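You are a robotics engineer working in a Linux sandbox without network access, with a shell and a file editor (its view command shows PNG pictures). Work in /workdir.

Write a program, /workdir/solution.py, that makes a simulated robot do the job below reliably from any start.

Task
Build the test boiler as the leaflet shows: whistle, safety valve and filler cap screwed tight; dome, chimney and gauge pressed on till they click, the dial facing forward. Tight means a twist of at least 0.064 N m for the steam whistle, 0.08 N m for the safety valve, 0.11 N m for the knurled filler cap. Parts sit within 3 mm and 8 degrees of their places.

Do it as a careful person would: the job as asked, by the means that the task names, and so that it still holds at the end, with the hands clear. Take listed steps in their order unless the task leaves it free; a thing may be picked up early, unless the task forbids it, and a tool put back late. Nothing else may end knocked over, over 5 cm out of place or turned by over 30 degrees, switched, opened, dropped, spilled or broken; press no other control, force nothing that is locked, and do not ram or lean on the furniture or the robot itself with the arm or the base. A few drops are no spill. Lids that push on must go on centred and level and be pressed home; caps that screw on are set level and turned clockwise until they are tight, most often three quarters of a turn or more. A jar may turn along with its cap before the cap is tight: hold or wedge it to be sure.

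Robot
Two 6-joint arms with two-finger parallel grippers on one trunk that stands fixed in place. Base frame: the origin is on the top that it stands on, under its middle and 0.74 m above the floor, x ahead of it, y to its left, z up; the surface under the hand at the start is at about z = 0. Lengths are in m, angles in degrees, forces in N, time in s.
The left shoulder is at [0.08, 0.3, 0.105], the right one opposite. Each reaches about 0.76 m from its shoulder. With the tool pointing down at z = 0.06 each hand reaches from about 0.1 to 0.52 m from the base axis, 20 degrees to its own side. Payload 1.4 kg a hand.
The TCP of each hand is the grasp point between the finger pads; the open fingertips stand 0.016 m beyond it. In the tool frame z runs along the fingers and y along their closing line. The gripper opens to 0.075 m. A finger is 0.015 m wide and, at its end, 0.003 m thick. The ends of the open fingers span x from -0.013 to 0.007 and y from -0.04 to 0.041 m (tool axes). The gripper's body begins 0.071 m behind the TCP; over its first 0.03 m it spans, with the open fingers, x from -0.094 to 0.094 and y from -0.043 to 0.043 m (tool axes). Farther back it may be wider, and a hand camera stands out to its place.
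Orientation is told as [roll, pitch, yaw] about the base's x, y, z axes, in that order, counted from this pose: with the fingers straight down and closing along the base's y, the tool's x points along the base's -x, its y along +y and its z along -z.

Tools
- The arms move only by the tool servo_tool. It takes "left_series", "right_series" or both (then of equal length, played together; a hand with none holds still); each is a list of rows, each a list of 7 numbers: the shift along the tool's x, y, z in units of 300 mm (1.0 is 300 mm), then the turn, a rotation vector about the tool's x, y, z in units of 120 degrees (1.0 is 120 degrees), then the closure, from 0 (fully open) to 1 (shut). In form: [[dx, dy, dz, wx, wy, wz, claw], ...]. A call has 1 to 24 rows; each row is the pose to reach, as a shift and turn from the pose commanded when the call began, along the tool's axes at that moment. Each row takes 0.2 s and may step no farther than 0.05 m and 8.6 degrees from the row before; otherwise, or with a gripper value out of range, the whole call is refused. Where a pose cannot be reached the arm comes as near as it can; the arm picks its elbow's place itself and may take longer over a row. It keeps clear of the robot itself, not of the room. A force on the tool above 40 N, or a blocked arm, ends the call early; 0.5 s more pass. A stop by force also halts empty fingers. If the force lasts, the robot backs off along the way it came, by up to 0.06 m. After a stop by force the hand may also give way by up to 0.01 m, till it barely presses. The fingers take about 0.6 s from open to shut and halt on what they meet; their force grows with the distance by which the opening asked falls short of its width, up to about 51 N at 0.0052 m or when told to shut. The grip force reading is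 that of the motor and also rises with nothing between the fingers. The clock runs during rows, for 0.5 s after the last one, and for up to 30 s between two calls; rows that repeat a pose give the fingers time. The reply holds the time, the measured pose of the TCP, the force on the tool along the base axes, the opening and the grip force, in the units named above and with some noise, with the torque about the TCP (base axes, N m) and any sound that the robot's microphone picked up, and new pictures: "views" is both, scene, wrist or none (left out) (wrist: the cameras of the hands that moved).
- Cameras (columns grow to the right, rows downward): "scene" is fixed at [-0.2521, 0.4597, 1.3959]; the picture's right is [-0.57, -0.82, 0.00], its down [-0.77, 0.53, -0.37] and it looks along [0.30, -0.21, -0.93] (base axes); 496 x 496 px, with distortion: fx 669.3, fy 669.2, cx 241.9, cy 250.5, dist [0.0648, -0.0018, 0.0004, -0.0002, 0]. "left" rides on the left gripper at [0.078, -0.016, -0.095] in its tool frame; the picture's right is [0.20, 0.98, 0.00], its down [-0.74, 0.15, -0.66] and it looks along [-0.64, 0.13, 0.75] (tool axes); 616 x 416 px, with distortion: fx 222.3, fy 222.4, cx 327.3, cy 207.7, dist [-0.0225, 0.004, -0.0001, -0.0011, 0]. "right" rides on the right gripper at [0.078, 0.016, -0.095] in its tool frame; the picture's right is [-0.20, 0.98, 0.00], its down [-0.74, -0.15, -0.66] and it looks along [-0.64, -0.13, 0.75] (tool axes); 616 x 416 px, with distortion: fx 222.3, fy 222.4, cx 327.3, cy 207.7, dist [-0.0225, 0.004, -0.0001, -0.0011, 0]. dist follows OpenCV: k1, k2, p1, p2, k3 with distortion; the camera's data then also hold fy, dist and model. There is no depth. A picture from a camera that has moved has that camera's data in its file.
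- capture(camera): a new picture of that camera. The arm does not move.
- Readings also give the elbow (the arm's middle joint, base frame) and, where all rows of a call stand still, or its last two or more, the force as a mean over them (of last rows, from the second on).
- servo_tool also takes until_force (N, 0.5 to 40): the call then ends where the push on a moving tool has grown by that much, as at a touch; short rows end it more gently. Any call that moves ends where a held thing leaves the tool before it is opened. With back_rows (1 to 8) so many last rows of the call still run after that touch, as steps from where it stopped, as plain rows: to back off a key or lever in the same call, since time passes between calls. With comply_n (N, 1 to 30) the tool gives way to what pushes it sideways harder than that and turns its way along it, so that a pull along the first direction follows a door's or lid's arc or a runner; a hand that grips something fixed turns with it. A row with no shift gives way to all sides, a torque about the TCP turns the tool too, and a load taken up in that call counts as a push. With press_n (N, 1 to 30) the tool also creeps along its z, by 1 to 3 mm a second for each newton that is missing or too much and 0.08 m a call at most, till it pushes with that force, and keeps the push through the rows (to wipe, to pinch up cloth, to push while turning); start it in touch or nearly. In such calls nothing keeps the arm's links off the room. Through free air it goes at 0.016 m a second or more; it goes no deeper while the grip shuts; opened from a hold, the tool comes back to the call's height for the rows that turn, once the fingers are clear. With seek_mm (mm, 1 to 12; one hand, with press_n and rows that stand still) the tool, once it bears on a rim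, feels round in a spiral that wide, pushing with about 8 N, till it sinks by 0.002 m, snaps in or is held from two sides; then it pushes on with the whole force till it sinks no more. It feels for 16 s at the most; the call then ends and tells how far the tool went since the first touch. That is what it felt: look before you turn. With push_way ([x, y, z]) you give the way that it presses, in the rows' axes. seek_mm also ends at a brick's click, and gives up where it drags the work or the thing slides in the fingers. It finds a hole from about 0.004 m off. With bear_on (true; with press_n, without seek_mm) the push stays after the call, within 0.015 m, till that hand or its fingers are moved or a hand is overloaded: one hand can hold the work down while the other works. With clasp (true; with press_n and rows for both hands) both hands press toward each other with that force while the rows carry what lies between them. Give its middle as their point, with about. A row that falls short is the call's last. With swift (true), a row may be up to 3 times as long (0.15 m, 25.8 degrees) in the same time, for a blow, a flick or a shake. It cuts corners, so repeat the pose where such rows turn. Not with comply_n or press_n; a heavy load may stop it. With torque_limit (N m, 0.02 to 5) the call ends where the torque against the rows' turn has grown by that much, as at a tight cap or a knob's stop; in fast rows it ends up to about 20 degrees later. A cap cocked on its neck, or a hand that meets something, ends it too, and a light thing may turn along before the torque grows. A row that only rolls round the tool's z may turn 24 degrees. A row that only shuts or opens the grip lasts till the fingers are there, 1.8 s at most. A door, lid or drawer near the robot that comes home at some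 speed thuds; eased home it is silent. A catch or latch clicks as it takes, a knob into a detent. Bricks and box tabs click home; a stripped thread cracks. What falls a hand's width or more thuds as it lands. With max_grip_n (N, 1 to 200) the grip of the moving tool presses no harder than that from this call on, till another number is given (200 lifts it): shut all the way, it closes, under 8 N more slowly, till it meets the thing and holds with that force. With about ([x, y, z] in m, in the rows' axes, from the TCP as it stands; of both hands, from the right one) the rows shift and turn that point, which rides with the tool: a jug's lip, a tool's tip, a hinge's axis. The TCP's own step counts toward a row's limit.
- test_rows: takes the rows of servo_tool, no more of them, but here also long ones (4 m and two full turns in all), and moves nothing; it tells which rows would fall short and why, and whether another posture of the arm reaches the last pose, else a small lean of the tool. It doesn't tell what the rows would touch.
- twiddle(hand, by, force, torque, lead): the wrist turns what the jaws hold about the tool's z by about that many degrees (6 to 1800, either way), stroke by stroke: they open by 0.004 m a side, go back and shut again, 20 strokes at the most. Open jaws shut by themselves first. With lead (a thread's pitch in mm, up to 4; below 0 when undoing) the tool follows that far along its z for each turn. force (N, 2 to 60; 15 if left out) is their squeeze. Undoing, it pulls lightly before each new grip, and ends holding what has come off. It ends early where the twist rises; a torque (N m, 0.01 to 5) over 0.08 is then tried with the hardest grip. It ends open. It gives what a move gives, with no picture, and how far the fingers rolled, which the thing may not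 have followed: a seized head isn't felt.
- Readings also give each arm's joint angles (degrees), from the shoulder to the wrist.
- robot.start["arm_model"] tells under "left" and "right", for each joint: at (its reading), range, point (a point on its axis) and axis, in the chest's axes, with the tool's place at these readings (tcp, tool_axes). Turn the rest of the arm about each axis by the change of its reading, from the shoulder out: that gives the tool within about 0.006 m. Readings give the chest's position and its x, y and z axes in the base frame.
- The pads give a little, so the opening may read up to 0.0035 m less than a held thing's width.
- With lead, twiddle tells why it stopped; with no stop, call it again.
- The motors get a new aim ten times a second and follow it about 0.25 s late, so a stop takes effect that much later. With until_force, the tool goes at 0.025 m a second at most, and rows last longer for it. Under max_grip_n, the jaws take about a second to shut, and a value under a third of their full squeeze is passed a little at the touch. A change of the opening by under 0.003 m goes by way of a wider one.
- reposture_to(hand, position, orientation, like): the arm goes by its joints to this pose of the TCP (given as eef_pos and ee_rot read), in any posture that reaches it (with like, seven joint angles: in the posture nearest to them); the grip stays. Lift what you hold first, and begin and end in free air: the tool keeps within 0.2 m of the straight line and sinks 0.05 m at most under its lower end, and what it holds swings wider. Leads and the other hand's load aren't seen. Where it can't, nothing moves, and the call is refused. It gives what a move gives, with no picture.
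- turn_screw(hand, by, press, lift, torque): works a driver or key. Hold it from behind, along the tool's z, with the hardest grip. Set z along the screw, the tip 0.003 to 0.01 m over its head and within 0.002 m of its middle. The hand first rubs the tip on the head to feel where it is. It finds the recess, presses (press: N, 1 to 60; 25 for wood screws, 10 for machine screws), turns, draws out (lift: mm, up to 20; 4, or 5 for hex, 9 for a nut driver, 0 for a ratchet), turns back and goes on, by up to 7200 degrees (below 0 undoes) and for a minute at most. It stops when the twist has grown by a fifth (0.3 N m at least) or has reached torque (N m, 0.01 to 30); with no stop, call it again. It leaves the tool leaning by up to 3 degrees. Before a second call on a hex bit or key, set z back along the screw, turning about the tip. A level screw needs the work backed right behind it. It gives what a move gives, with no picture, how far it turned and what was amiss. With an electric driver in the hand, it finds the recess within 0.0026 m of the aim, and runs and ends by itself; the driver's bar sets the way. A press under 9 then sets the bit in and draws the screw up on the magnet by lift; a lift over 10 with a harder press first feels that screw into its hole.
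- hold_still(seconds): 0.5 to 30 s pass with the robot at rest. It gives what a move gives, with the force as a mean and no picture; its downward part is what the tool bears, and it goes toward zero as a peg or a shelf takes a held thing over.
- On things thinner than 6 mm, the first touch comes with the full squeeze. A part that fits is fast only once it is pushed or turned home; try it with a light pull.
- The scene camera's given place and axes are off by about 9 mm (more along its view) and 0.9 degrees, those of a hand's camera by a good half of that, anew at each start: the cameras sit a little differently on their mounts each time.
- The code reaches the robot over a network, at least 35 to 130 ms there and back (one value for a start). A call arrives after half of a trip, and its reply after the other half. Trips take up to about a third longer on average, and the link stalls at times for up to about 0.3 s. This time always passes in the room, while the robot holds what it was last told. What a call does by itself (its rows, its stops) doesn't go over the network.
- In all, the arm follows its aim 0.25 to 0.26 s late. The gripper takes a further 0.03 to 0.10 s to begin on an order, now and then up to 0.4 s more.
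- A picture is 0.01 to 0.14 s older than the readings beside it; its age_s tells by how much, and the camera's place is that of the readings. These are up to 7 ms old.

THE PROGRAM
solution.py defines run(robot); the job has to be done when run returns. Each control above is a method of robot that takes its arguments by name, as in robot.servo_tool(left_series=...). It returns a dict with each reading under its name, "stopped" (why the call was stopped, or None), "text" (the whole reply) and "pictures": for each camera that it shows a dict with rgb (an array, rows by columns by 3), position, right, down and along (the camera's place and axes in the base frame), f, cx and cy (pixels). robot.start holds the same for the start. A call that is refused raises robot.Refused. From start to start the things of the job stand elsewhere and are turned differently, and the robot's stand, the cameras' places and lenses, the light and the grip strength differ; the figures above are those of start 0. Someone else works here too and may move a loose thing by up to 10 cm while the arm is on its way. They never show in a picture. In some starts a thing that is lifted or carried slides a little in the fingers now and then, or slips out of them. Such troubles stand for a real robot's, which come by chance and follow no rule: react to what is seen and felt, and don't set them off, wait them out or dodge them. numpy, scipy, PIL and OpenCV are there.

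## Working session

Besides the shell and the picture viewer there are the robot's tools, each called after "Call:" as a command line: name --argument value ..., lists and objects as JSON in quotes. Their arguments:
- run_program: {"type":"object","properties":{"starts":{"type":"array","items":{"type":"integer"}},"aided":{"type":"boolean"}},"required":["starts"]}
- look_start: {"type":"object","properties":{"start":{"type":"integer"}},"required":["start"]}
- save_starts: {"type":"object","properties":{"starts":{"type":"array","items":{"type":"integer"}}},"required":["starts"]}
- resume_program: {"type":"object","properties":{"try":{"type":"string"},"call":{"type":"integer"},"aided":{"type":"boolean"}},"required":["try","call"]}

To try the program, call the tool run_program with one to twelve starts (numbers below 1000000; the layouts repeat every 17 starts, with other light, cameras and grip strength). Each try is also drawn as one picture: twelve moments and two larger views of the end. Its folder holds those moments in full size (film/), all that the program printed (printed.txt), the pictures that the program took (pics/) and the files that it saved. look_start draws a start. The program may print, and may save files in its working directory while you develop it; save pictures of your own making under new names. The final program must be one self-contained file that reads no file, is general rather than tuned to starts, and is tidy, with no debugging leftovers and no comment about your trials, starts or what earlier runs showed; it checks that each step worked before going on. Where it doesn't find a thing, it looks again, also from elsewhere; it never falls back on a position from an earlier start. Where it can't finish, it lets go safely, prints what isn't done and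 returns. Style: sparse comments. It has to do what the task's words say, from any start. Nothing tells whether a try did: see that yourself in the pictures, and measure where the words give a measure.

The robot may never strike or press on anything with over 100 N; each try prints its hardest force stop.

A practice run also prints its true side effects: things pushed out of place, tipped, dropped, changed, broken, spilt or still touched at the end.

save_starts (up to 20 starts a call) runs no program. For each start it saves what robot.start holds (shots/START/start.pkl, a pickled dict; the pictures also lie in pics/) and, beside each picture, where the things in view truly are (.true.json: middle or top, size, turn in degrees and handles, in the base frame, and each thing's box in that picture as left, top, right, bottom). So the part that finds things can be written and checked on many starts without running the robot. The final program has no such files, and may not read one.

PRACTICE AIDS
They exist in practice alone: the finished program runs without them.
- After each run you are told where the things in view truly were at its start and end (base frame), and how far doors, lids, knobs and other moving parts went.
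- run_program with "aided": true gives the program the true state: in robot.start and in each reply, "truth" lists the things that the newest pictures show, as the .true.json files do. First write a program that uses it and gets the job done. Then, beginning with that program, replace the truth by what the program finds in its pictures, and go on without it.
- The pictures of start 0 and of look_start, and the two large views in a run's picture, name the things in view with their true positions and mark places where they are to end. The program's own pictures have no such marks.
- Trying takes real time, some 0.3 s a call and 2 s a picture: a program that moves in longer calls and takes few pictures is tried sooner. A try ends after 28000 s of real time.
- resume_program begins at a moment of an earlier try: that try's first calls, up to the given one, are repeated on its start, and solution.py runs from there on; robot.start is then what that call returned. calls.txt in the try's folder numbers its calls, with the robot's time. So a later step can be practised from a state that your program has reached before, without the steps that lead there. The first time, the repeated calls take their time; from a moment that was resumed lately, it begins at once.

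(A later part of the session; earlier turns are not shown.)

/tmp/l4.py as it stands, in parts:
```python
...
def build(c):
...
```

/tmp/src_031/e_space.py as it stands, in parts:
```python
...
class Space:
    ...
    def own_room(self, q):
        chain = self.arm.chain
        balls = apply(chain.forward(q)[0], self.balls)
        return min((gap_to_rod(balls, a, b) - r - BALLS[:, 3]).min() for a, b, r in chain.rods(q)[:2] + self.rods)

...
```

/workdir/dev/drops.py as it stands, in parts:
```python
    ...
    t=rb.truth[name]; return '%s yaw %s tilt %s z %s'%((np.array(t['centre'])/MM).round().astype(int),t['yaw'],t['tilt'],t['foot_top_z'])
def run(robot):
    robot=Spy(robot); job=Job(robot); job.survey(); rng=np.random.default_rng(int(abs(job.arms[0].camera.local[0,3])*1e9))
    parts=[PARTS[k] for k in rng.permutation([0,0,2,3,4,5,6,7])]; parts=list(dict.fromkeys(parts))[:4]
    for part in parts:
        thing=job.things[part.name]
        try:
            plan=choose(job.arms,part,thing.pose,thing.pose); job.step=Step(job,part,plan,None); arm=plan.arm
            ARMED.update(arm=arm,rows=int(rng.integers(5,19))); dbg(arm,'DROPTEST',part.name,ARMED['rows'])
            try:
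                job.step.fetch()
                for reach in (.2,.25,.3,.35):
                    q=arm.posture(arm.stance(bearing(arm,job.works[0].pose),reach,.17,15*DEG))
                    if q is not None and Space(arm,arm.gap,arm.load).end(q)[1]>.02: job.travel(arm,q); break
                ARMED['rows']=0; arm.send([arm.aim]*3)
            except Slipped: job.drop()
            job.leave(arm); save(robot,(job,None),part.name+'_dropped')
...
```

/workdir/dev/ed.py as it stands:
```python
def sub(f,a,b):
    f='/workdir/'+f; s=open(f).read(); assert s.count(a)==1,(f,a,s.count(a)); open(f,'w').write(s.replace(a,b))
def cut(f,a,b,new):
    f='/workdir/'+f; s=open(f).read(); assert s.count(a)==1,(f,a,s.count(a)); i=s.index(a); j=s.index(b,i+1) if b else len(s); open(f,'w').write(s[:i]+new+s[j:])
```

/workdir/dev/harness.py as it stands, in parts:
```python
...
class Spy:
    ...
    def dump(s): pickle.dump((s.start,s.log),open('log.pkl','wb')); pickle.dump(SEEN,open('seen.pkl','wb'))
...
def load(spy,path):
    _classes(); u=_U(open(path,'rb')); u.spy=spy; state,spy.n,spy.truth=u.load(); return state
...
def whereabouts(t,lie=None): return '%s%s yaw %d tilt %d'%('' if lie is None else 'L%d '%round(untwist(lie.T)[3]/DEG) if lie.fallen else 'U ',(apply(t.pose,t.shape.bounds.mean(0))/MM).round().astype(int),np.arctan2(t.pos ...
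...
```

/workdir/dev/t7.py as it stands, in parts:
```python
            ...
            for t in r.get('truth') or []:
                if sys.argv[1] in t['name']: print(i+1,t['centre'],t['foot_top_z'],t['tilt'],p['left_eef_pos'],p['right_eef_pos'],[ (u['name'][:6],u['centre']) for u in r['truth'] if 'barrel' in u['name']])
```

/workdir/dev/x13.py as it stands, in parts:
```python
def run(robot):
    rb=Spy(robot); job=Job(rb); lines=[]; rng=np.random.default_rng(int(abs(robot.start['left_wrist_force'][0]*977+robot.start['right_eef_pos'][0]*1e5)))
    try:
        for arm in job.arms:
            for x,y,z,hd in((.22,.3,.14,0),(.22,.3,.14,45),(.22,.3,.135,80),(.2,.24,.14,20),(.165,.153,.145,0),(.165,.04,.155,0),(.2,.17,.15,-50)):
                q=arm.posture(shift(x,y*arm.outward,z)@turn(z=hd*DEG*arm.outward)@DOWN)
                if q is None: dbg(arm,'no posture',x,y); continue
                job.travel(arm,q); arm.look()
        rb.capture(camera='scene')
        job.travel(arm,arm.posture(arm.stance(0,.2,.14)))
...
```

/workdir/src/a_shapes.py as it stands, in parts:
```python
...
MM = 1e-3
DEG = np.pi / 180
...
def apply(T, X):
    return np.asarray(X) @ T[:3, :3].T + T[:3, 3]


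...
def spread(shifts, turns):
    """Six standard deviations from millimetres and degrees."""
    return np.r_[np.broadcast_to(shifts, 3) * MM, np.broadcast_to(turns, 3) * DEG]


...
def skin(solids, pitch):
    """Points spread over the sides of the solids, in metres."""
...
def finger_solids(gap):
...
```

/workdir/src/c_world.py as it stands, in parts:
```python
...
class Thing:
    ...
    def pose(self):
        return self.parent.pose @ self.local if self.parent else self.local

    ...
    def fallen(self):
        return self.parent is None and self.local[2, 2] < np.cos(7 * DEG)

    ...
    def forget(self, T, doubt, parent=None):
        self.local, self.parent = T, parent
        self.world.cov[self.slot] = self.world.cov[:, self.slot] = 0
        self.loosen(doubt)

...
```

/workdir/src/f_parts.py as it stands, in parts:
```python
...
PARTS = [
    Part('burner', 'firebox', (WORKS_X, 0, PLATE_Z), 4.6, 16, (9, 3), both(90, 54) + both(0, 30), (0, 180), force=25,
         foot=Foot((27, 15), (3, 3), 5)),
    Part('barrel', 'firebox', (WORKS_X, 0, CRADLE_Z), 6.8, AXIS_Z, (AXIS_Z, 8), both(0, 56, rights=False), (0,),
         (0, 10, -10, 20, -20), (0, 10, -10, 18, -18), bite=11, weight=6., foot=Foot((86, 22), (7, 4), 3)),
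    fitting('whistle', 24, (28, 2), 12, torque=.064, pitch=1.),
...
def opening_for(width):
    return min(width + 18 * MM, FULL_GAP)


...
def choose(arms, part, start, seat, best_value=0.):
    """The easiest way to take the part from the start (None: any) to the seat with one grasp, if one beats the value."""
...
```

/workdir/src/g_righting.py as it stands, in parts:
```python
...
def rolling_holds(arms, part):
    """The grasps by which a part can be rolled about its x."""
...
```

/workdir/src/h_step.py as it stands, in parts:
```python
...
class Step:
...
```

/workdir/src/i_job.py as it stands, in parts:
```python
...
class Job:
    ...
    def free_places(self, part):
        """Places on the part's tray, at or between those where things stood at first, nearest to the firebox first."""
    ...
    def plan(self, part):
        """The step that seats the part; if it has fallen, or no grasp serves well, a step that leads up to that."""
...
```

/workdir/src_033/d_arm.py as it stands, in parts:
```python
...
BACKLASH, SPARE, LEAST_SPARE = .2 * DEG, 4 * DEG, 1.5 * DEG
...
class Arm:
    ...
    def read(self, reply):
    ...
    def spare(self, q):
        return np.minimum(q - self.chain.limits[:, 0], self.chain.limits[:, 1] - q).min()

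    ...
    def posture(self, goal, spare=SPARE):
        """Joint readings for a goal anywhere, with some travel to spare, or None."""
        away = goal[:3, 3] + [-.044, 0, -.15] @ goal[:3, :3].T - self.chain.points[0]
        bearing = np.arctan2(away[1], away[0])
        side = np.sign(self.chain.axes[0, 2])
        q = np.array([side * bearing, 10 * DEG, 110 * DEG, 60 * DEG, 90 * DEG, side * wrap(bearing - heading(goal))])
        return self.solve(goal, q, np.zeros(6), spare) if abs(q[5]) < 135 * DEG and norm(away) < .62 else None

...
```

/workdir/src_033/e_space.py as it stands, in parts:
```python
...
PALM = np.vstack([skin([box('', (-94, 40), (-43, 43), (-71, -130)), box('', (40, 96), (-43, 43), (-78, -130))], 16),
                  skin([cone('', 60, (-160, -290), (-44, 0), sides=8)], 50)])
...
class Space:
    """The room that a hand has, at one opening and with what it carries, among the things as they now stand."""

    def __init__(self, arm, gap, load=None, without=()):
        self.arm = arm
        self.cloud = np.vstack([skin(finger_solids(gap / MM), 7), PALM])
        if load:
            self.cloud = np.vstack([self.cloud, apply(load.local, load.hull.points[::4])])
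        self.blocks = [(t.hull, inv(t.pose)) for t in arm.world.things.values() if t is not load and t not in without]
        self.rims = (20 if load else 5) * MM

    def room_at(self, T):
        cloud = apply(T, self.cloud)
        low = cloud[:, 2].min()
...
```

View /workdir/v/l8.png

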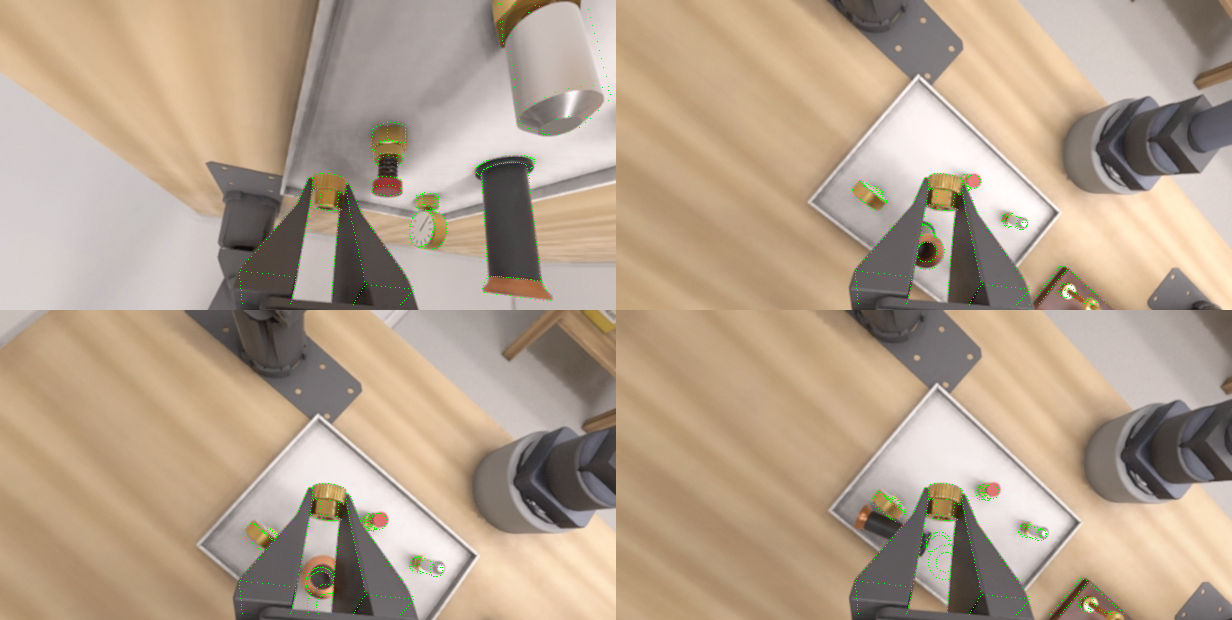

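```bash
cd /workdir; export OMP_NUM_THREADS=1; python3 - <<'E'
import sys; sys.path.insert(0,'dev')
from ed import *
sub('src/e_space.py','''        if load:
''','''        if without:
            self.cloud = np.vstack([self.cloud, skin(finger_solids(0)[1:2], 7)])
        if load:
''')
sub('src/e_space.py','''    """The room that a hand has, at one opening and with what it carries, among the things as they now stand."""
''','''    """The room that a hand has, at one opening and with what it carries, among the things as they now stand.

    Without the thing that it grasps, the slot between the fingers counts as solid too, for they shut there.
    """
''')
E
cat > /tmp/l9.py <<'E'
__name__='x'; exec(open('/tmp/l4.py').read())
c,K=pickle.load(open('/tmp/cand_24.pkl','rb')); job,new,old=build(c); w=job.world; th=job.things['burner']
k=max(K,key=lambda k:sum(x[1] for x in k['new'])); th.forget(k['T'],spread(1,1)); print(whereabouts(th),'barrel',whereabouts(job.things['barrel']))
pickle.dump(k['T'],open('/tmp/T109.pkl','wb'))
part=PARTS[0]; t=time.time()
try:
    s=job.plan(part); a=th.pose@s.grasp; g=s.stopover@s.grasp; print(s.arm.name,s.width,'lean %d>%d roll %d'%(np.arccos(-a[2,2])/DEG,np.arccos(-g[2,2])/DEG,np.arctan2(s.stopover[2,1],s.stopover[2,2])/DEG),s.stopover[:3,3],time.time()-t)
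except Hopeless as e: print(e)
for h in rolling_holds(job.arms,part):
    g=th.pose@h.grasp
    if g[2,2]<-.6:
        sp=Space(h.arm,opening_for(h.side.width),without=[th]); q=h.arm.posture(g,LEAST_SPARE)
        if q is not None: print(h.arm.name,round(h.side.yaw/DEG),'lean',(g[:2,2]).round(2),'room %.1f own %.1f head %.0f spare %.0f q5 %.0f'%(sp.room_at(g)/MM,h.arm.own_room(q)/MM,apply(g,PALM)[:,2].min()/MM,h.arm.spare(q)/DEG,q[5]/DEG))
print(job.free_places(part))
E
python3 /tmp/l9.py
```

```text
[166  29  25] yaw 83 tilt 62 barrel [194  88  43] yaw -94 tilt 0
the burner has fallen where no arm can set it up
left 90 lean [-0.13 -0.01] room -16.0 own 58.1 head 103 spare 3 q5 -115
left 90 lean [-0.04 -0.02] room -14.5 own 50.6 head 107 spare 6 q5 -112
left 90 lean [ 0.04 -0.03] room -13.5 own 43.4 head 104 spare 9 q5 -109
left 90 lean [ 0.13 -0.04] room -12.4 own 36.3 head 95 spare 13 q5 -105
left 90 lean [ 0.21 -0.05] room -11.3 own 29.5 head 86 spare 16 q5 -102
left 90 lean [ 0.3  -0.06] room -10.0 own 23.1 head 76 spare 18 q5 -100
left 90 lean [ 0.38 -0.07] room -8.7 own 17.0 head 66 spare 21 q5 -97
left 90 lean [ 0.46 -0.08] room -8.2 own 11.4 head 55 spare 24 q5 -94
left 90 lean [ 0.53 -0.08] room -8.0 own 6.3 head 45 spare 27 q5 -91
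left 90 lean [ 0.6  -0.09] room -8.2 own 1.8 head 34 spare 30 q5 -88
left 90 lean [ 0.67 -0.1 ] room -8.7 own -2.3 head 23 spare 33 q5 -85
left 90 lean [ 0.73 -0.1 ] room -9.0 own -5.7 head 12 spare 37 q5 -81
left 90 lean [ 0.79 -0.11] room -9.0 own -8.5 head 1 spare 35 q5 -78
left 270 lean [ 0.79 -0.11] room -11.3 own -21.9 head 4 spare 36 q5 82
left 270 lean [ 0.73 -0.1 ] room -12.3 own -23.9 head 15 spare 40 q5 78
left 270 lean [ 0.67 -0.1 ] room -13.3 own -23.7 head 27 spare 43 q5 75
left 270 lean [ 0.6  -0.09] room -14.7 own -20.2 head 38 spare 46 q5 72
left 270 lean [ 0.53 -0.08] room -16.4 own -13.7 head 49 spare 47 q5 70
left 270 lean [ 0.46 -0.08] room -18.1 own -4.8 head 61 spare 46 q5 67
left 270 lean [ 0.38 -0.07] room -19.9 own 5.8 head 72 spare 44 q5 65
left 270 lean [ 0.3  -0.06] room -21.6 own 17.6 head 82 spare 42 q5 62
left 270 lean [ 0.21 -0.05] room -23.7 own 30.3 head 92 spare 40 q5 60
left 270 lean [ 0.13 -0.04] room -25.8 own 43.8 head 102 spare 37 q5 58
left 270 lean [ 0.04 -0.03] room -27.4 own 57.9 head 107 spare 35 q5 55
left 270 lean [-0.04 -0.02] room -25.3 own 72.3 head 105 spare 32 q5 53
left 270 lean [-0.13 -0.01] room -26.6 own 87.0 head 96 spare 29 q5 50
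left 270 lean [-0.21  0.  ] room -25.3 own 101.9 head 87 spare 26 q5 48
left 270 lean [-0.3   0.01] room -25.1 own 112.5 head 77 spare 23 q5 45
left 270 lean [-0.38  0.02] room -25.9 own 113.3 head 67 spare 20 q5 43
left 270 lean [-0.46  0.03] room -25.3 own 114.0 head 56 spare 16 q5 40
left 270 lean [-0.53  0.04] room -26.8 own 114.6 head 45 spare 12 q5 37
left 270 lean [-0.6   0.05] room -26.5 own 115.2 head 34 spare 8 q5 35
left 270 lean [-0.67  0.06] room -25.2 own 108.1 head 23 spare 4 q5 32
right 90 lean [-0.53  0.04] room -25.5 own 106.9 head 50 spare 5 q5 -113
right 90 lean [-0.46  0.03] room -23.5 own 97.9 head 61 spare 8 q5 -110
right 90 lean [-0.38  0.02] room -21.4 own 88.8 head 72 spare 12 q5 -106
right 90 lean [-0.3   0.01] room -19.6 own 79.7 head 83 spare 15 q5 -103
right 90 lean [-0.21  0.  ] room -17.8 own 70.7 head 93 spare 18 q5 -100
right 90 lean [-0.13 -0.01] room -16.0 own 61.8 head 103 spare 20 q5 -98
right 90 lean [-0.04 -0.02] room -14.5 own 53.1 head 107 spare 23 q5 -95
right 90 lean [ 0.04 -0.03] room -13.5 own 44.6 head 104 spare 26 q5 -92
right 90 lean [ 0.13 -0.04] room -12.4 own 36.5 head 95 spare 28 q5 -90
right 90 lean [ 0.21 -0.05] room -11.3 own 28.7 head 86 spare 31 q5 -87
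right 90 lean [ 0.3  -0.06] room -10.0 own 21.4 head 76 spare 32 q5 -85
right 90 lean [ 0.38 -0.07] room -8.7 own 14.6 head 66 spare 33 q5 -82
right 90 lean [ 0.46 -0.08] room -8.2 own 8.4 head 55 spare 33 q5 -80
right 90 lean [ 0.53 -0.08] room -8.0 own 2.8 head 45 spare 33 q5 -77
right 90 lean [ 0.6  -0.09] room -8.2 own -2.2 head 34 spare 32 q5 -74
right 90 lean [ 0.67 -0.1 ] room -8.7 own -6.5 head 23 spare 31 q5 -71
right 90 lean [ 0.73 -0.1 ] room -9.0 own -10.5 head 12 spare 30 q5 -68
right 90 lean [ 0.79 -0.11] room -9.0 own -15.2 head 1 spare 28 q5 -64
right 270 lean [ 0.79 -0.11] room -11.3 own 25.0 head 4 spare 15 q5 103
right 270 lean [ 0.73 -0.1 ] room -12.3 own 26.7 head 15 spare 19 q5 99
right 270 lean [ 0.67 -0.1 ] room -13.3 own 27.2 head 27 spare 23 q5 95
right 270 lean [ 0.6  -0.09] room -14.7 own 28.7 head 38 spare 26 q5 92
right 270 lean [ 0.53 -0.08] room -16.4 own 31.8 head 49 spare 29 q5 89
right 270 lean [ 0.46 -0.08] room -18.1 own 36.4 head 61 spare 31 q5 86
right 270 lean [ 0.38 -0.07] room -19.9 own 42.8 head 72 spare 31 q5 83
right 270 lean [ 0.3  -0.06] room -21.6 own 50.7 head 82 spare 31 q5 81
right 270 lean [ 0.21 -0.05] room -23.7 own 60.1 head 92 spare 30 q5 78
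right 270 lean [ 0.13 -0.04] room -25.8 own 70.7 head 102 spare 29 q5 76
right 270 lean [ 0.04 -0.03] room -27.4 own 82.3 head 107 spare 28 q5 73
right 270 lean [-0.04 -0.02] room -25.3 own 94.8 head 105 spare 26 q5 71
right 270 lean [-0.13 -0.01] room -26.6 own 107.8 head 96 spare 25 q5 69
right 270 lean [-0.21  0.  ] room -25.3 own 114.7 head 87 spare 23 q5 66
right 270 lean [-0.3   0.01] room -25.1 own 116.0 head 77 spare 21 q5 64
right 270 lean [-0.38  0.02] room -25.9 own 117.3 head 67 spare 18 q5 61
right 270 lean [-0.46  0.03] room -25.3 own 118.6 head 56 spare 16 q5 58
right 270 lean [-0.53  0.04] room -26.8 own 119.7 head 45 spare 13 q5 55
right 270 lean [-0.6   0.05] room -26.5 own 120.8 head 34 spare 10 q5 52
right 270 lean [-0.67  0.06] room -25.2 own 121.9 head 23 spare 6 q5 49
right 270 lean [-0.73  0.07] room -25.6 own 122.8 head 12 spare 3 q5 46
[array([0.11, 0.04, 0.  ]), array([0.12, 0.1 , 0.  ]), array([0.12, 0.15, 0.  ])]
```

```bash
cd /workdir; export OMP_NUM_THREADS=1; sed -i 's/^k=max(K,key=/k=max([k for k in K if k["overlap"]<.006],key=/; s/if q is not None: print(h.arm.name/if q is not None and sp.room_at(g)>0 and h.arm.own_room(q)>.004: print(h.arm.name/' /tmp/l9.py; python3 /tmp/l9.py
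```

```text
[150  29  19] yaw 83 tilt 118 barrel [194  88  43] yaw -94 tilt 0
left 0.054 lean 11>40 roll 90 [0.11 0.1  0.02] 57.71858477592468
left 90 lean [ 0.02 -0.03] room 0.6 own 27.0 head 99 spare 12 q5 -106
left 90 lean [ 0.11 -0.04] room 2.5 own 19.9 head 90 spare 16 q5 -102
left 90 lean [ 0.2  -0.05] room 3.3 own 13.1 head 81 spare 19 q5 -99
left 90 lean [ 0.28 -0.06] room 4.4 own 6.6 head 71 spare 22 q5 -96
right 90 lean [ 0.02 -0.03] room 0.6 own 28.6 head 99 spare 28 q5 -90
right 90 lean [ 0.11 -0.04] room 2.5 own 20.4 head 90 spare 30 q5 -88
right 90 lean [ 0.2  -0.05] room 3.3 own 12.5 head 81 spare 32 q5 -85
right 90 lean [ 0.28 -0.06] room 4.4 own 5.1 head 71 spare 33 q5 -83
right 270 lean [ 0.72 -0.1 ] room 2.7 own 24.8 head 10 spare 17 q5 101
right 270 lean [ 0.66 -0.1 ] room 0.8 own 25.5 head 22 spare 20 q5 98
[array([0.11, 0.04, 0.  ]), array([0.12, 0.1 , 0.  ]), array([0.12, 0.15, 0.  ])]
```

```bash
cd /workdir; export OMP_NUM_THREADS=1; python3 - <<'E'
import sys,pickle; sys.path.insert(0,'dev')
from ed import *
sub('src/c_world.py',"return self.parent is None and self.local[2, 2] < np.cos(7 * DEG)","return self.parent is None and float(self.local[2, 2]) < np.cos(7 * DEG).item()")
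sub('src/c_world.py',"return self.parent is None and float(self.local[2, 2]) < np.cos(7 * DEG).item()","return self.parent is None and bool(self.local[2, 2] < np.cos(7 * DEG))")
st,log=pickle.load(open('runs/033_start109/log.pkl','rb')); sig=[st['left_eef_pos'],st['right_eef_pos']]
sub('dev/drops.py',"def run(robot):\n",f"_run=run\ndef run(robot):\n    if abs(np.array([robot.start['left_eef_pos'],robot.start['right_eef_pos']])-{sig}).max()<.0004: return _run(robot)\n")
sub('dev/drops.py',"parts=[PARTS[k] for k in rng.permutation([0,0,2,3,4,5,6,7])]; parts=list(dict.fromkeys(parts))[:4]","parts=[PARTS[k] for k in (0,int(rng.integers(2,8)),1)]")
sub('dev/drops.py',"rows=int(rng.integers(5,19))","rows=int(rng.integers(12,22))")
sub('dev/drops.py',"plan=choose(job.arms,part,thing.pose,thing.pose); job.step=Step(job,part,plan,None); arm=plan.arm","plan=part.foot and choose(job.arms,part,thing.pose,job.works[0].pose@part.seat) or choose(job.arms,part,thing.pose,thing.pose); job.step=Step(job,part,plan,None); arm=plan.arm")
E
./build.sh dev/harness.py; timeout 500 python3 dev/dry.py 62 63:slip@gauge 2>&1 | tail -8 | cut -c1-200; ./build.sh dev/harness.py dev/drops.py
```

```text
the boiler is built
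62 t942 pics 122 cpu 42 ['corner [1 1] 10', 'corner [1 1] 10', 'sweep 27 107 187', 'sweep 62 92 202', 'sweep 47 77 107'] | []
the gauge has slipped out of the fingers
the boiler is built
63:slip@gauge t1015 pics 146 cpu 62 ['corner [1 1] 10', 'corner [1 1] 10', 'sweep 57 137 217', 'sweep 62 92 202', 'sweep 47 77 107'] | ['gauge [ 0. 0. 40.1 0. 180. 0. ] 0 relay', 'gauge [ 0. 0. 40.1 0
```

Call:
run_program --starts '[109,119,124,125,129,132]' --aided true

```text
start 109: the program ran to its end; ended at 1635 s after 762 calls; force stops 0; side effects: none; picture: runs/035_start109/film.png
truly, at the start (base frame, m): ceramic burner middle [0.12, 0.044, 0.012], turned -94.0 degrees; copper boiler barrel middle [0.197, 0.089, 0.042], turned -94.0 degrees; steam whistle middle [0.137, -0.439, 0.024], turned -90.0 degrees; safety valve middle [0.137, -0.505, 0.02], turned -90.0 degrees; knurled filler cap middle [0.137, -0.571, 0.014], turned -90.0 degrees; brass steam dome middle [0.213, -0.439, 0.018], turned -90.0 degrees; black chimney middle [0.213, -0.505, 0.04], turned -90.0 degrees; pressure gauge middle [0.213, -0.571, 0.027], turned -90.0 degrees; blue sock middle [0.4, 0.269, 0.003], its own corners (two of the hem, then the upper outer ends) [[0.219, 0.313, 0.006], [0.394, 0.185, 0.002], [0.594, 0.284, 0.003], [0.557, 0.35, 0.006]], the middle of its top edge [0.372, 0.281, 0.002], 100% lying open; blue sock middle [0.4, 0.386, 0.003], its own corners (two of the hem, then the upper outer ends) [[0.219, 0.43, 0.006], [0.394, 0.302, 0.002], [0.594, 0.401, 0.003], [0.557, 0.467, 0.006]], the middle of its top edge [0.372, 0.398, 0.002], 100% lying open; shallow white tray middle [0.175, -0.505, 0.007], turned -90.0 degrees; yellow duster middle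 [0.562, 0.124, 0.019], its own corners [[0.654, 0.187, 0.015], [0.647, 0.08, 0.003], [0.454, 0.065, 0.005], [0.603, 0.225, 0.015]], 30% lying open; shallow cream tray middle [0.166, 0.091, 0.007], turned -94.0 degrees; boiler firebox middle [0.185, -0.205, 0.03], turned -90.0 degrees
truly, at the end (base frame, m): ceramic burner middle [0.185, -0.194, 0.02], turned -90.0 degrees; copper boiler barrel middle [0.185, -0.194, 0.074], turned -90.0 degrees; steam whistle middle [0.185, -0.15, 0.123], turned -42.0 degrees; safety valve middle [0.185, -0.238, 0.119], turned -14.0 degrees; knurled filler cap middle [0.184, -0.28, 0.113], turned -11.0 degrees; brass steam dome middle [0.185, -0.194, 0.117], turned -53.0 degrees; black chimney middle [0.185, -0.108, 0.139], turned 28.0 degrees; pressure gauge middle [0.155, -0.323, 0.075], turned -90.0 degrees; boiler leaflet middle [0.412, -0.232, 0.133], turned -88.0 degrees; boiler firebox middle [0.185, -0.205, 0.03], turned -90.0 degrees; blue sock middle [0.4, 0.269, 0.003], its own corners (two of the hem, then the upper outer ends) [[0.219, 0.313, 0.006], [0.394, 0.185, 0.002], [0.594, 0.284, 0.003], [0.557, 0.35, 0.006]], the middle of its top edge [0.372, 0.281, 0.002], 100% lying open; blue sock middle [0.4, 0.386, 0.003], its own corners (two of the hem, then the upper outer ends) [[0.219, 0.43, 0.006], [0.394, 0.302, 0.002], [0.594, 0.401, 0.003], [0.557, 0.467, 0.006]], the middle of its top edge [0.372, 0.398, 0.002], 100% lying open; shallow white tray middle [0.175, -0.505, 0.007], turned -90.0 degrees; shallow cream tray middle [0.166, 0.091, 0.007], turned -94.0 degrees
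the gauge does not click
the boiler is built

start 119: the program ran to its end; ended at 549 s after 227 calls; force stops 0; side effects: none; picture: runs/035_start119/film.png
truly, at the start (base frame, m): ceramic burner middle [0.133, 0.445, 0.012], turned -90.0 degrees; copper boiler barrel middle [0.207, 0.495, 0.042], turned -90.0 degrees; steam whistle middle [0.141, -0.021, 0.024], turned -95.0 degrees; safety valve middle [0.136, -0.087, 0.02], turned -95.0 degrees; knurled filler cap middle [0.131, -0.153, 0.014], turned -95.0 degrees; brass steam dome middle [0.217, -0.027, 0.018], turned -95.0 degrees; black chimney middle [0.211, -0.093, 0.04], turned -95.0 degrees; pressure gauge middle [0.206, -0.159, 0.027], turned -95.0 degrees; boiler leaflet middle [0.427, 0.205, 0.133], turned -90.0 degrees; boiler firebox middle [0.185, 0.195, 0.03], turned -90.0 degrees; shallow cream tray middle [0.175, 0.495, 0.007], turned -90.0 degrees; shallow white tray middle [0.174, -0.09, 0.007], turned -95.0 degrees; yellow duster middle [0.562, 0.524, 0.019], its own corners [[0.654, 0.587, 0.015], [0.647, 0.48, 0.003], [0.454, 0.465, 0.005], [0.603, 0.625, 0.015]], 30% lying open; blue sock middle [0.4, 0.669, 0.003], its own corners (two of the hem, then the upper outer ends) [[0.219, 0.713, 0.006], [0.394, 0.585, 0.002], [0.594, 0.684, 0.003], [0.557, 0.75, 0.006]], the middle of its top edge [0.372, 0.681, 0.002], 100% lying open
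truly, at the end (base frame, m): ceramic burner middle [0.341, 0.442, 0.008], turned -180.0 degrees; copper boiler barrel middle [0.223, 0.387, 0.039], turned -179.0 degrees; steam whistle middle [0.141, -0.021, 0.024], turned -95.0 degrees; safety valve middle [0.172, -0.059, 0.02], turned -169.0 degrees; knurled filler cap middle [0.131, -0.153, 0.014], turned -95.0 degrees; brass steam dome middle [0.217, -0.027, 0.018], turned -95.0 degrees; black chimney middle [0.212, -0.093, 0.04], turned -95.0 degrees; pressure gauge middle [0.206, -0.159, 0.027], turned -95.0 degrees; boiler leaflet middle [0.453, 0.202, 0.133], turned -96.0 degrees; boiler firebox middle [0.185, 0.195, 0.03], turned -90.0 degrees; shallow cream tray middle [0.175, 0.495, 0.007], turned -90.0 degrees; shallow white tray middle [0.174, -0.09, 0.007], turned -95.0 degrees
n64 t141 l g47.3 F[2 2 1] FOUND burner [335 444   8] yaw -160 tilt 0 TRUE [341 434   8] yaw -162.0 tilt 0 z [0.0, 0.016]
n99 t231 r g30.5 F[0 2 1] FOUND valve [110 -70  12] yaw 153 tilt 90 TRUE [117 -71  12] yaw 64.0 tilt 92 z [0.003, 0.02]
n148 t345 r g30.5 F[0 2 2] NOW valve [134 -83  12] yaw -76 tilt 92 TRUE [139 -85  12] yaw -167.0 tilt 93 z [0.003, 0.02]
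n190 t434 r g32.6 F[0 2 2] NOW valve [164 -56  21] yaw 144 tilt 0 TRUE [172 -59  20] yaw -169.0 tilt 0 z [0.004, 0.036]
n224 t530 l g74.7 F[2 1 1] FOUND barrel [209 392  39] yaw 1 tilt 96 TRUE [223 387  39] yaw -179.0 tilt 95 z [0.0, 0.077]
FAILED barrel Hopeless('the barrel has fallen where no arm can set it up')

start 124: the program ran to its end; ended at 689 s after 250 calls; force stops 0; side effects: none; picture: runs/035_start124/film.png
truly, at the start (base frame, m): ceramic burner middle [0.135, 0.043, 0.012], turned -92.0 degrees; copper boiler barrel middle [0.211, 0.09, 0.042], turned -92.0 degrees; steam whistle middle [0.167, -0.429, 0.024], turned -112.0 degrees; safety valve middle [0.142, -0.49, 0.02], turned -112.0 degrees; knurled filler cap middle [0.118, -0.551, 0.014], turned -112.0 degrees; brass steam dome middle [0.238, -0.457, 0.018], turned -112.0 degrees; black chimney middle [0.213, -0.518, 0.04], turned -112.0 degrees; pressure gauge middle [0.188, -0.58, 0.027], turned -112.0 degrees; blue sock middle [0.4, 0.269, 0.003], its own corners (two of the hem, then the upper outer ends) [[0.219, 0.313, 0.006], [0.394, 0.185, 0.002], [0.594, 0.284, 0.003], [0.557, 0.35, 0.006]], the middle of its top edge [0.372, 0.281, 0.002], 100% lying open; blue sock middle [0.4, 0.386, 0.003], its own corners (two of the hem, then the upper outer ends) [[0.219, 0.43, 0.006], [0.394, 0.302, 0.002], [0.594, 0.401, 0.003], [0.557, 0.467, 0.006]], the middle of its top edge [0.372, 0.398, 0.002], 100% lying open; shallow white tray middle [0.178, -0.504, 0.007], turned -112.0 degrees; yellow duster middle [0.562, 0.124, 0.019], its own corners [[0.654, 0.187, 0.015], [0.647, 0.08, 0.003], [0.454, 0.065, 0.005], [0.603, 0.225, 0.015]], 30% lying open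; shallow cream tray middle [0.179, 0.092, 0.007], turned -92.0 degrees; boiler firebox middle [0.185, -0.205, 0.03], turned -90.0 degrees
truly, at the end (base frame, m): ceramic burner middle [0.158, 0.077, 0.012], turned -83.0 degrees; copper boiler barrel middle [0.213, 0.075, 0.042], turned -100.0 degrees; steam whistle middle [0.262, -0.376, 0.007], turned -104.0 degrees; brass steam dome middle [0.238, -0.457, 0.018], turned -112.0 degrees; black chimney middle [0.213, -0.518, 0.04], turned -112.0 degrees; boiler leaflet middle [0.442, -0.242, 0.133], turned -92.0 degrees; boiler firebox middle [0.185, -0.205, 0.03], turned -90.0 degrees; blue sock middle [0.4, 0.269, 0.003], its own corners (two of the hem, then the upper outer ends) [[0.219, 0.313, 0.006], [0.394, 0.185, 0.002], [0.594, 0.284, 0.003], [0.557, 0.35, 0.006]], the middle of its top edge [0.372, 0.281, 0.002], 100% lying open; blue sock middle [0.4, 0.386, 0.003], its own corners (two of the hem, then the upper outer ends) [[0.219, 0.43, 0.006], [0.394, 0.302, 0.002], [0.594, 0.401, 0.003], [0.557, 0.467, 0.006]], the middle of its top edge [0.372, 0.398, 0.002], 100% lying open; shallow white tray middle [0.178, -0.504, 0.007], turned -112.0 degrees; shallow cream tray middle [0.179, 0.092, 0.007], turned -92.0 degrees
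n64 t153 r g47.3 F[0 2 2] FOUND burner [159  80  13] yaw 95 tilt 0 TRUE [158  77  12] yaw -83.0 tilt 0 z [0.004, 0.02]
n96 t246 r g28.7 F[ 2 -1  1] FOUND whistle [ 251 -378    8] yaw 75 tilt 90 TRUE [ 262 -376    7] yaw -104.0 tilt 92 z [-0.005, 0.018]
moved: valve
n100 t264 r g29.6 F[0 0 2] NOW whistle [ 252 -378    8] yaw 75 tilt 90 TRUE [ 262 -376    7] yaw -104.0 tilt 92 z [-0.005, 0.018]
the whistle is not where it was
n122 t315 r g29.6 F[2 0 1] NOW whistle [ 249 -380    9] yaw 74 tilt 88 TRUE [ 262 -376    7] yaw -104.0 tilt 92 z [-0.005, 0.018]
the whistle is not where it was
n144 t375 r g29.6 F[ 3 -2  2] NOW whistle [ 249 -383    8] yaw 75 tilt 89 TRUE [ 262 -376    7] yaw -104.0 tilt 92 z [-0.005, 0.018]
the whistle is not where it was
n166 t432 r g29.6 F[3 0 1] NOW whistle [ 248 -383    8] yaw 76 tilt 90 TRUE [ 262 -376    7] yaw -104.0 tilt 92 z [-0.005, 0.018]
the whistle is not where it was
n188 t493 r g29.6 F[ 1 -1  1] NOW whistle [ 248 -383    9] yaw 75 tilt 89 TRUE [ 262 -376    7] yaw -104.0 tilt 92 z [-0.005, 0.018]
the whistle is not where it was
n210 t547 r g29.6 F[3 0 1] NOW whistle [ 248 -385    9] yaw 73 tilt 88 TRUE [ 262 -376    7] yaw -104.0 tilt 92 z [-0.005, 0.018]
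n246 t652 r g74.6 F[1 3 2] FOUND barrel [212  66  42] yaw -101 tilt 0 TRUE [213  75  42] yaw -100.0 tilt 0 z [0.004, 0.08]

start 125: the program ran to its end; ended at 386 s after 142 calls; force stops 0; side effects: none; picture: runs/035_start125/film.png
truly, at the start (base frame, m): ceramic burner middle [0.133, 0.445, 0.012], turned -90.0 degrees; copper boiler barrel middle [0.207, 0.495, 0.042], turned -90.0 degrees; steam whistle middle [0.137, -0.039, 0.024], turned -90.0 degrees; safety valve middle [0.137, -0.105, 0.02], turned -90.0 degrees; knurled filler cap middle [0.137, -0.171, 0.014], turned -90.0 degrees; brass steam dome middle [0.213, -0.039, 0.018], turned -90.0 degrees; black chimney middle [0.213, -0.105, 0.04], turned -90.0 degrees; pressure gauge middle [0.213, -0.171, 0.027], turned -90.0 degrees; boiler leaflet middle [0.452, 0.176, 0.133], turned -93.0 degrees; boiler firebox middle [0.185, 0.195, 0.03], turned -90.0 degrees; shallow cream tray middle [0.175, 0.495, 0.007], turned -90.0 degrees; shallow white tray middle [0.175, -0.105, 0.007], turned -90.0 degrees; yellow duster middle [0.562, 0.524, 0.019], its own corners [[0.654, 0.587, 0.015], [0.647, 0.48, 0.003], [0.454, 0.465, 0.005], [0.603, 0.625, 0.015]], 30% lying open; blue sock middle [0.4, 0.669, 0.003], its own corners (two of the hem, then the upper outer ends) [[0.219, 0.713, 0.006], [0.394, 0.585, 0.002], [0.594, 0.684, 0.003], [0.557, 0.75, 0.006]], the middle of its top edge [0.372, 0.681, 0.002], 100% lying open
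truly, at the end (base frame, m): ceramic burner middle [0.035, 0.495, 0.008], turned 33.0 degrees; copper boiler barrel middle [0.346, 0.376, 0.028], turned -99.0 degrees; steam whistle middle [0.137, -0.039, 0.024], turned -90.0 degrees; safety valve middle [0.137, -0.105, 0.02], turned -90.0 degrees; knurled filler cap middle [0.175, -0.141, 0.014], turned -88.0 degrees; brass steam dome middle [0.213, -0.039, 0.018], turned -90.0 degrees; black chimney middle [0.213, -0.105, 0.04], turned -90.0 degrees; pressure gauge middle [0.213, -0.171, 0.027], turned -90.0 degrees; boiler leaflet middle [0.46, 0.174, 0.133], turned -95.0 degrees; boiler firebox middle [0.185, 0.195, 0.03], turned -90.0 degrees; shallow white tray middle [0.175, -0.105, 0.007], turned -90.0 degrees; shallow cream tray middle [0.175, 0.495, 0.007], turned -90.0 degrees
n64 t142 l g71.2 F[0 2 0] FOUND burner [ 43 498  10] yaw -146 tilt 1 TRUE [ 35 495   8] yaw 33.0 tilt 0 z [0.0, 0.016]
n105 t244 l g38.4 F[ 0  0 -2] FOUND cap [ 186 -140   16] yaw 40 tilt 0 TRUE [ 175 -141   14] yaw -88.0 tilt 0 z [0.004, 0.023]
n139 t352 l g74.7 F[2 2 1] FOUND barrel [359 380  27] yaw 81 tilt 100 TRUE [346 376  28] yaw -99.0 tilt 99 z [-0.007, 0.062]
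FAILED barrel Hopeless('the barrel has fallen where no arm can set it up')

start 129: the program ran to its end; ended at 678 s after 233 calls; force stops 0; side effects: none; picture: runs/035_start129/film.png
truly, at the start (base frame, m): ceramic burner middle [0.133, 0.045, 0.012], turned -90.0 degrees; copper boiler barrel middle [0.207, 0.095, 0.042], turned -90.0 degrees; steam whistle middle [0.145, -0.462, 0.024], turned -96.0 degrees; safety valve middle [0.139, -0.527, 0.02], turned -96.0 degrees; knurled filler cap middle [0.132, -0.593, 0.014], turned -96.0 degrees; brass steam dome middle [0.221, -0.469, 0.018], turned -96.0 degrees; black chimney middle [0.214, -0.535, 0.04], turned -96.0 degrees; pressure gauge middle [0.208, -0.601, 0.027], turned -96.0 degrees; blue sock middle [0.4, 0.269, 0.003], its own corners (two of the hem, then the upper outer ends) [[0.219, 0.313, 0.006], [0.394, 0.185, 0.002], [0.594, 0.284, 0.003], [0.557, 0.35, 0.006]], the middle of its top edge [0.372, 0.281, 0.002], 100% lying open; blue sock middle [0.4, 0.386, 0.003], its own corners (two of the hem, then the upper outer ends) [[0.219, 0.43, 0.006], [0.394, 0.302, 0.002], [0.594, 0.401, 0.003], [0.557, 0.467, 0.006]], the middle of its top edge [0.372, 0.398, 0.002], 100% lying open; shallow white tray middle [0.176, -0.531, 0.007], turned -96.0 degrees; yellow duster middle [0.562, 0.124, 0.019], its own corners [[0.654, 0.187, 0.015], [0.647, 0.08, 0.003], [0.454, 0.065, 0.005], [0.603, 0.225, 0.015]], 30% lying open; shallow cream tray middle [0.175, 0.095, 0.007], turned -90.0 degrees; boiler firebox middle [0.185, -0.205, 0.03], turned -90.0 degrees
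truly, at the end (base frame, m): ceramic burner middle [0.117, 0.076, 0.012], turned -83.0 degrees; copper boiler barrel middle [0.329, -0.022, 0.028], turned -113.0 degrees; steam whistle middle [0.145, -0.462, 0.024], turned -96.0 degrees; safety valve middle [0.139, -0.527, 0.02], turned -95.0 degrees; knurled filler cap middle [0.132, -0.593, 0.014], turned -96.0 degrees; brass steam dome middle [0.221, -0.469, 0.018], turned -96.0 degrees; black chimney middle [0.214, -0.535, 0.04], turned -96.0 degrees; pressure gauge middle [0.176, -0.498, 0.027], turned 119.0 degrees; boiler leaflet middle [0.441, -0.243, 0.133], turned -104.0 degrees; blue sock middle [0.4, 0.269, 0.003], its own corners (two of the hem, then the upper outer ends) [[0.219, 0.313, 0.006], [0.394, 0.185, 0.002], [0.594, 0.284, 0.003], [0.557, 0.35, 0.006]], the middle of its top edge [0.372, 0.281, 0.002], 100% lying open; blue sock middle [0.4, 0.386, 0.003], its own corners (two of the hem, then the upper outer ends) [[0.219, 0.43, 0.006], [0.394, 0.302, 0.002], [0.594, 0.401, 0.003], [0.557, 0.467, 0.006]], the middle of its top edge [0.372, 0.398, 0.002], 100% lying open; boiler firebox middle [0.185, -0.205, 0.03], turned -90.0 degrees; shallow cream tray middle [0.175, 0.095, 0.007], turned -90.0 degrees; shallow white tray middle [0.177, -0.531, 0.007], turned -96.0 degrees
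n79 t241 r g47.2 F[1 1 2] FOUND burner [110  82  12] yaw -81 tilt 178 TRUE [117  76  12] yaw -83.0 tilt 180 z [0.004, 0.02]
FAILED burner Hopeless('the burner has fallen where no arm can set it up')
n116 t354 r g28.9 F[ 2 -1  2] FOUND gauge [ 219 -367    8] yaw 12 tilt 92 TRUE [ 211 -374    8] yaw 11.0 tilt 95 z [-0.003, 0.02]
n156 t463 r g48.7 F[ 2 -2  1] NOW gauge [ 218 -598   12] yaw -81 tilt 94 TRUE [ 202 -600   12] yaw -82.0 tilt 95 z [0.001, 0.024]
n194 t556 r g49.3 F[ 1 -2  2] NOW gauge [ 187 -495   27] yaw 117 tilt 0 TRUE [ 176 -498   27] yaw 119.0 tilt 0 z [0.004, 0.049]
n229 t655 r g74.5 F[-1  2  1] FOUND barrel [329 -15  29] yaw -111 tilt 81 TRUE [329 -22  28] yaw -113.0 tilt 81 z [-0.006, 0.062]
FAILED barrel Hopeless('the barrel has fallen where no arm can set it up')

start 132: the program ran to its end; ended at 584 s after 166 calls; force stops 0; side effects: none; picture: runs/035_start132/film.png
truly, at the start (base frame, m): ceramic burner middle [0.133, 0.445, 0.012], turned -90.0 degrees; copper boiler barrel middle [0.207, 0.495, 0.042], turned -90.0 degrees; steam whistle middle [0.137, -0.039, 0.024], turned -90.0 degrees; safety valve middle [0.137, -0.105, 0.02], turned -90.0 degrees; knurled filler cap middle [0.137, -0.171, 0.014], turned -90.0 degrees; brass steam dome middle [0.213, -0.039, 0.018], turned -90.0 degrees; black chimney middle [0.213, -0.105, 0.04], turned -90.0 degrees; pressure gauge middle [0.213, -0.171, 0.027], turned -90.0 degrees; boiler leaflet middle [0.433, 0.188, 0.133], turned -93.0 degrees; boiler firebox middle [0.185, 0.195, 0.03], turned -90.0 degrees; shallow cream tray middle [0.175, 0.495, 0.007], turned -90.0 degrees; shallow white tray middle [0.175, -0.105, 0.007], turned -90.0 degrees; yellow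 duster middle [0.562, 0.524, 0.019], its own corners [[0.654, 0.587, 0.015], [0.647, 0.48, 0.003], [0.454, 0.465, 0.005], [0.603, 0.625, 0.015]], 30% lying open; blue sock middle [0.4, 0.669, 0.003], its own corners (two of the hem, then the upper outer ends) [[0.219, 0.713, 0.006], [0.394, 0.585, 0.002], [0.594, 0.684, 0.003], [0.557, 0.75, 0.006]], the middle of its top edge [0.372, 0.681, 0.002], 100% lying open
truly, at the end (base frame, m): ceramic burner middle [0.111, 0.331, 0.015], turned 59.0 degrees; copper boiler barrel middle [0.229, 0.499, 0.048], turned 116.0 degrees; steam whistle middle [0.137, -0.039, 0.024], turned -90.0 degrees; safety valve middle [0.137, -0.105, 0.02], turned -90.0 degrees; knurled filler cap middle [0.137, -0.171, 0.014], turned -90.0 degrees; brass steam dome middle [0.213, -0.039, 0.018], turned -90.0 degrees; black chimney middle [0.213, -0.105, 0.04], turned -90.0 degrees; boiler leaflet middle [0.461, 0.182, 0.133], turned -100.0 degrees; boiler firebox middle [0.185, 0.195, 0.03], turned -90.0 degrees; shallow cream tray middle [0.175, 0.495, 0.007], turned -90.0 degrees; shallow white tray middle [0.175, -0.105, 0.007], turned -90.0 degrees
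n63 t140 l g47.4 F[ 2 -1  1] FOUND burner [173 212  11] yaw 92 tilt 177 TRUE [111 331  15] yaw 59.0 tilt 90 z [0.0, 0.03]
FAILED burner Hopeless('the burner has fallen where no arm can set it up')
FAILED dome Trouble('moved: valve')
n121 t409 l g74.7 F[2 1 2] FOUND barrel [238 337  60] yaw -143 tilt 35 TRUE [272 333  61] yaw -146.0 tilt 17 z [-0.006, 0.128]
n162 t548 l g73.6 F[1 3 2] NOW barrel [190 500  48] yaw 118 tilt 6 TRUE [229 499  48] yaw 116.0 tilt 6 z [0.002, 0.094]
```

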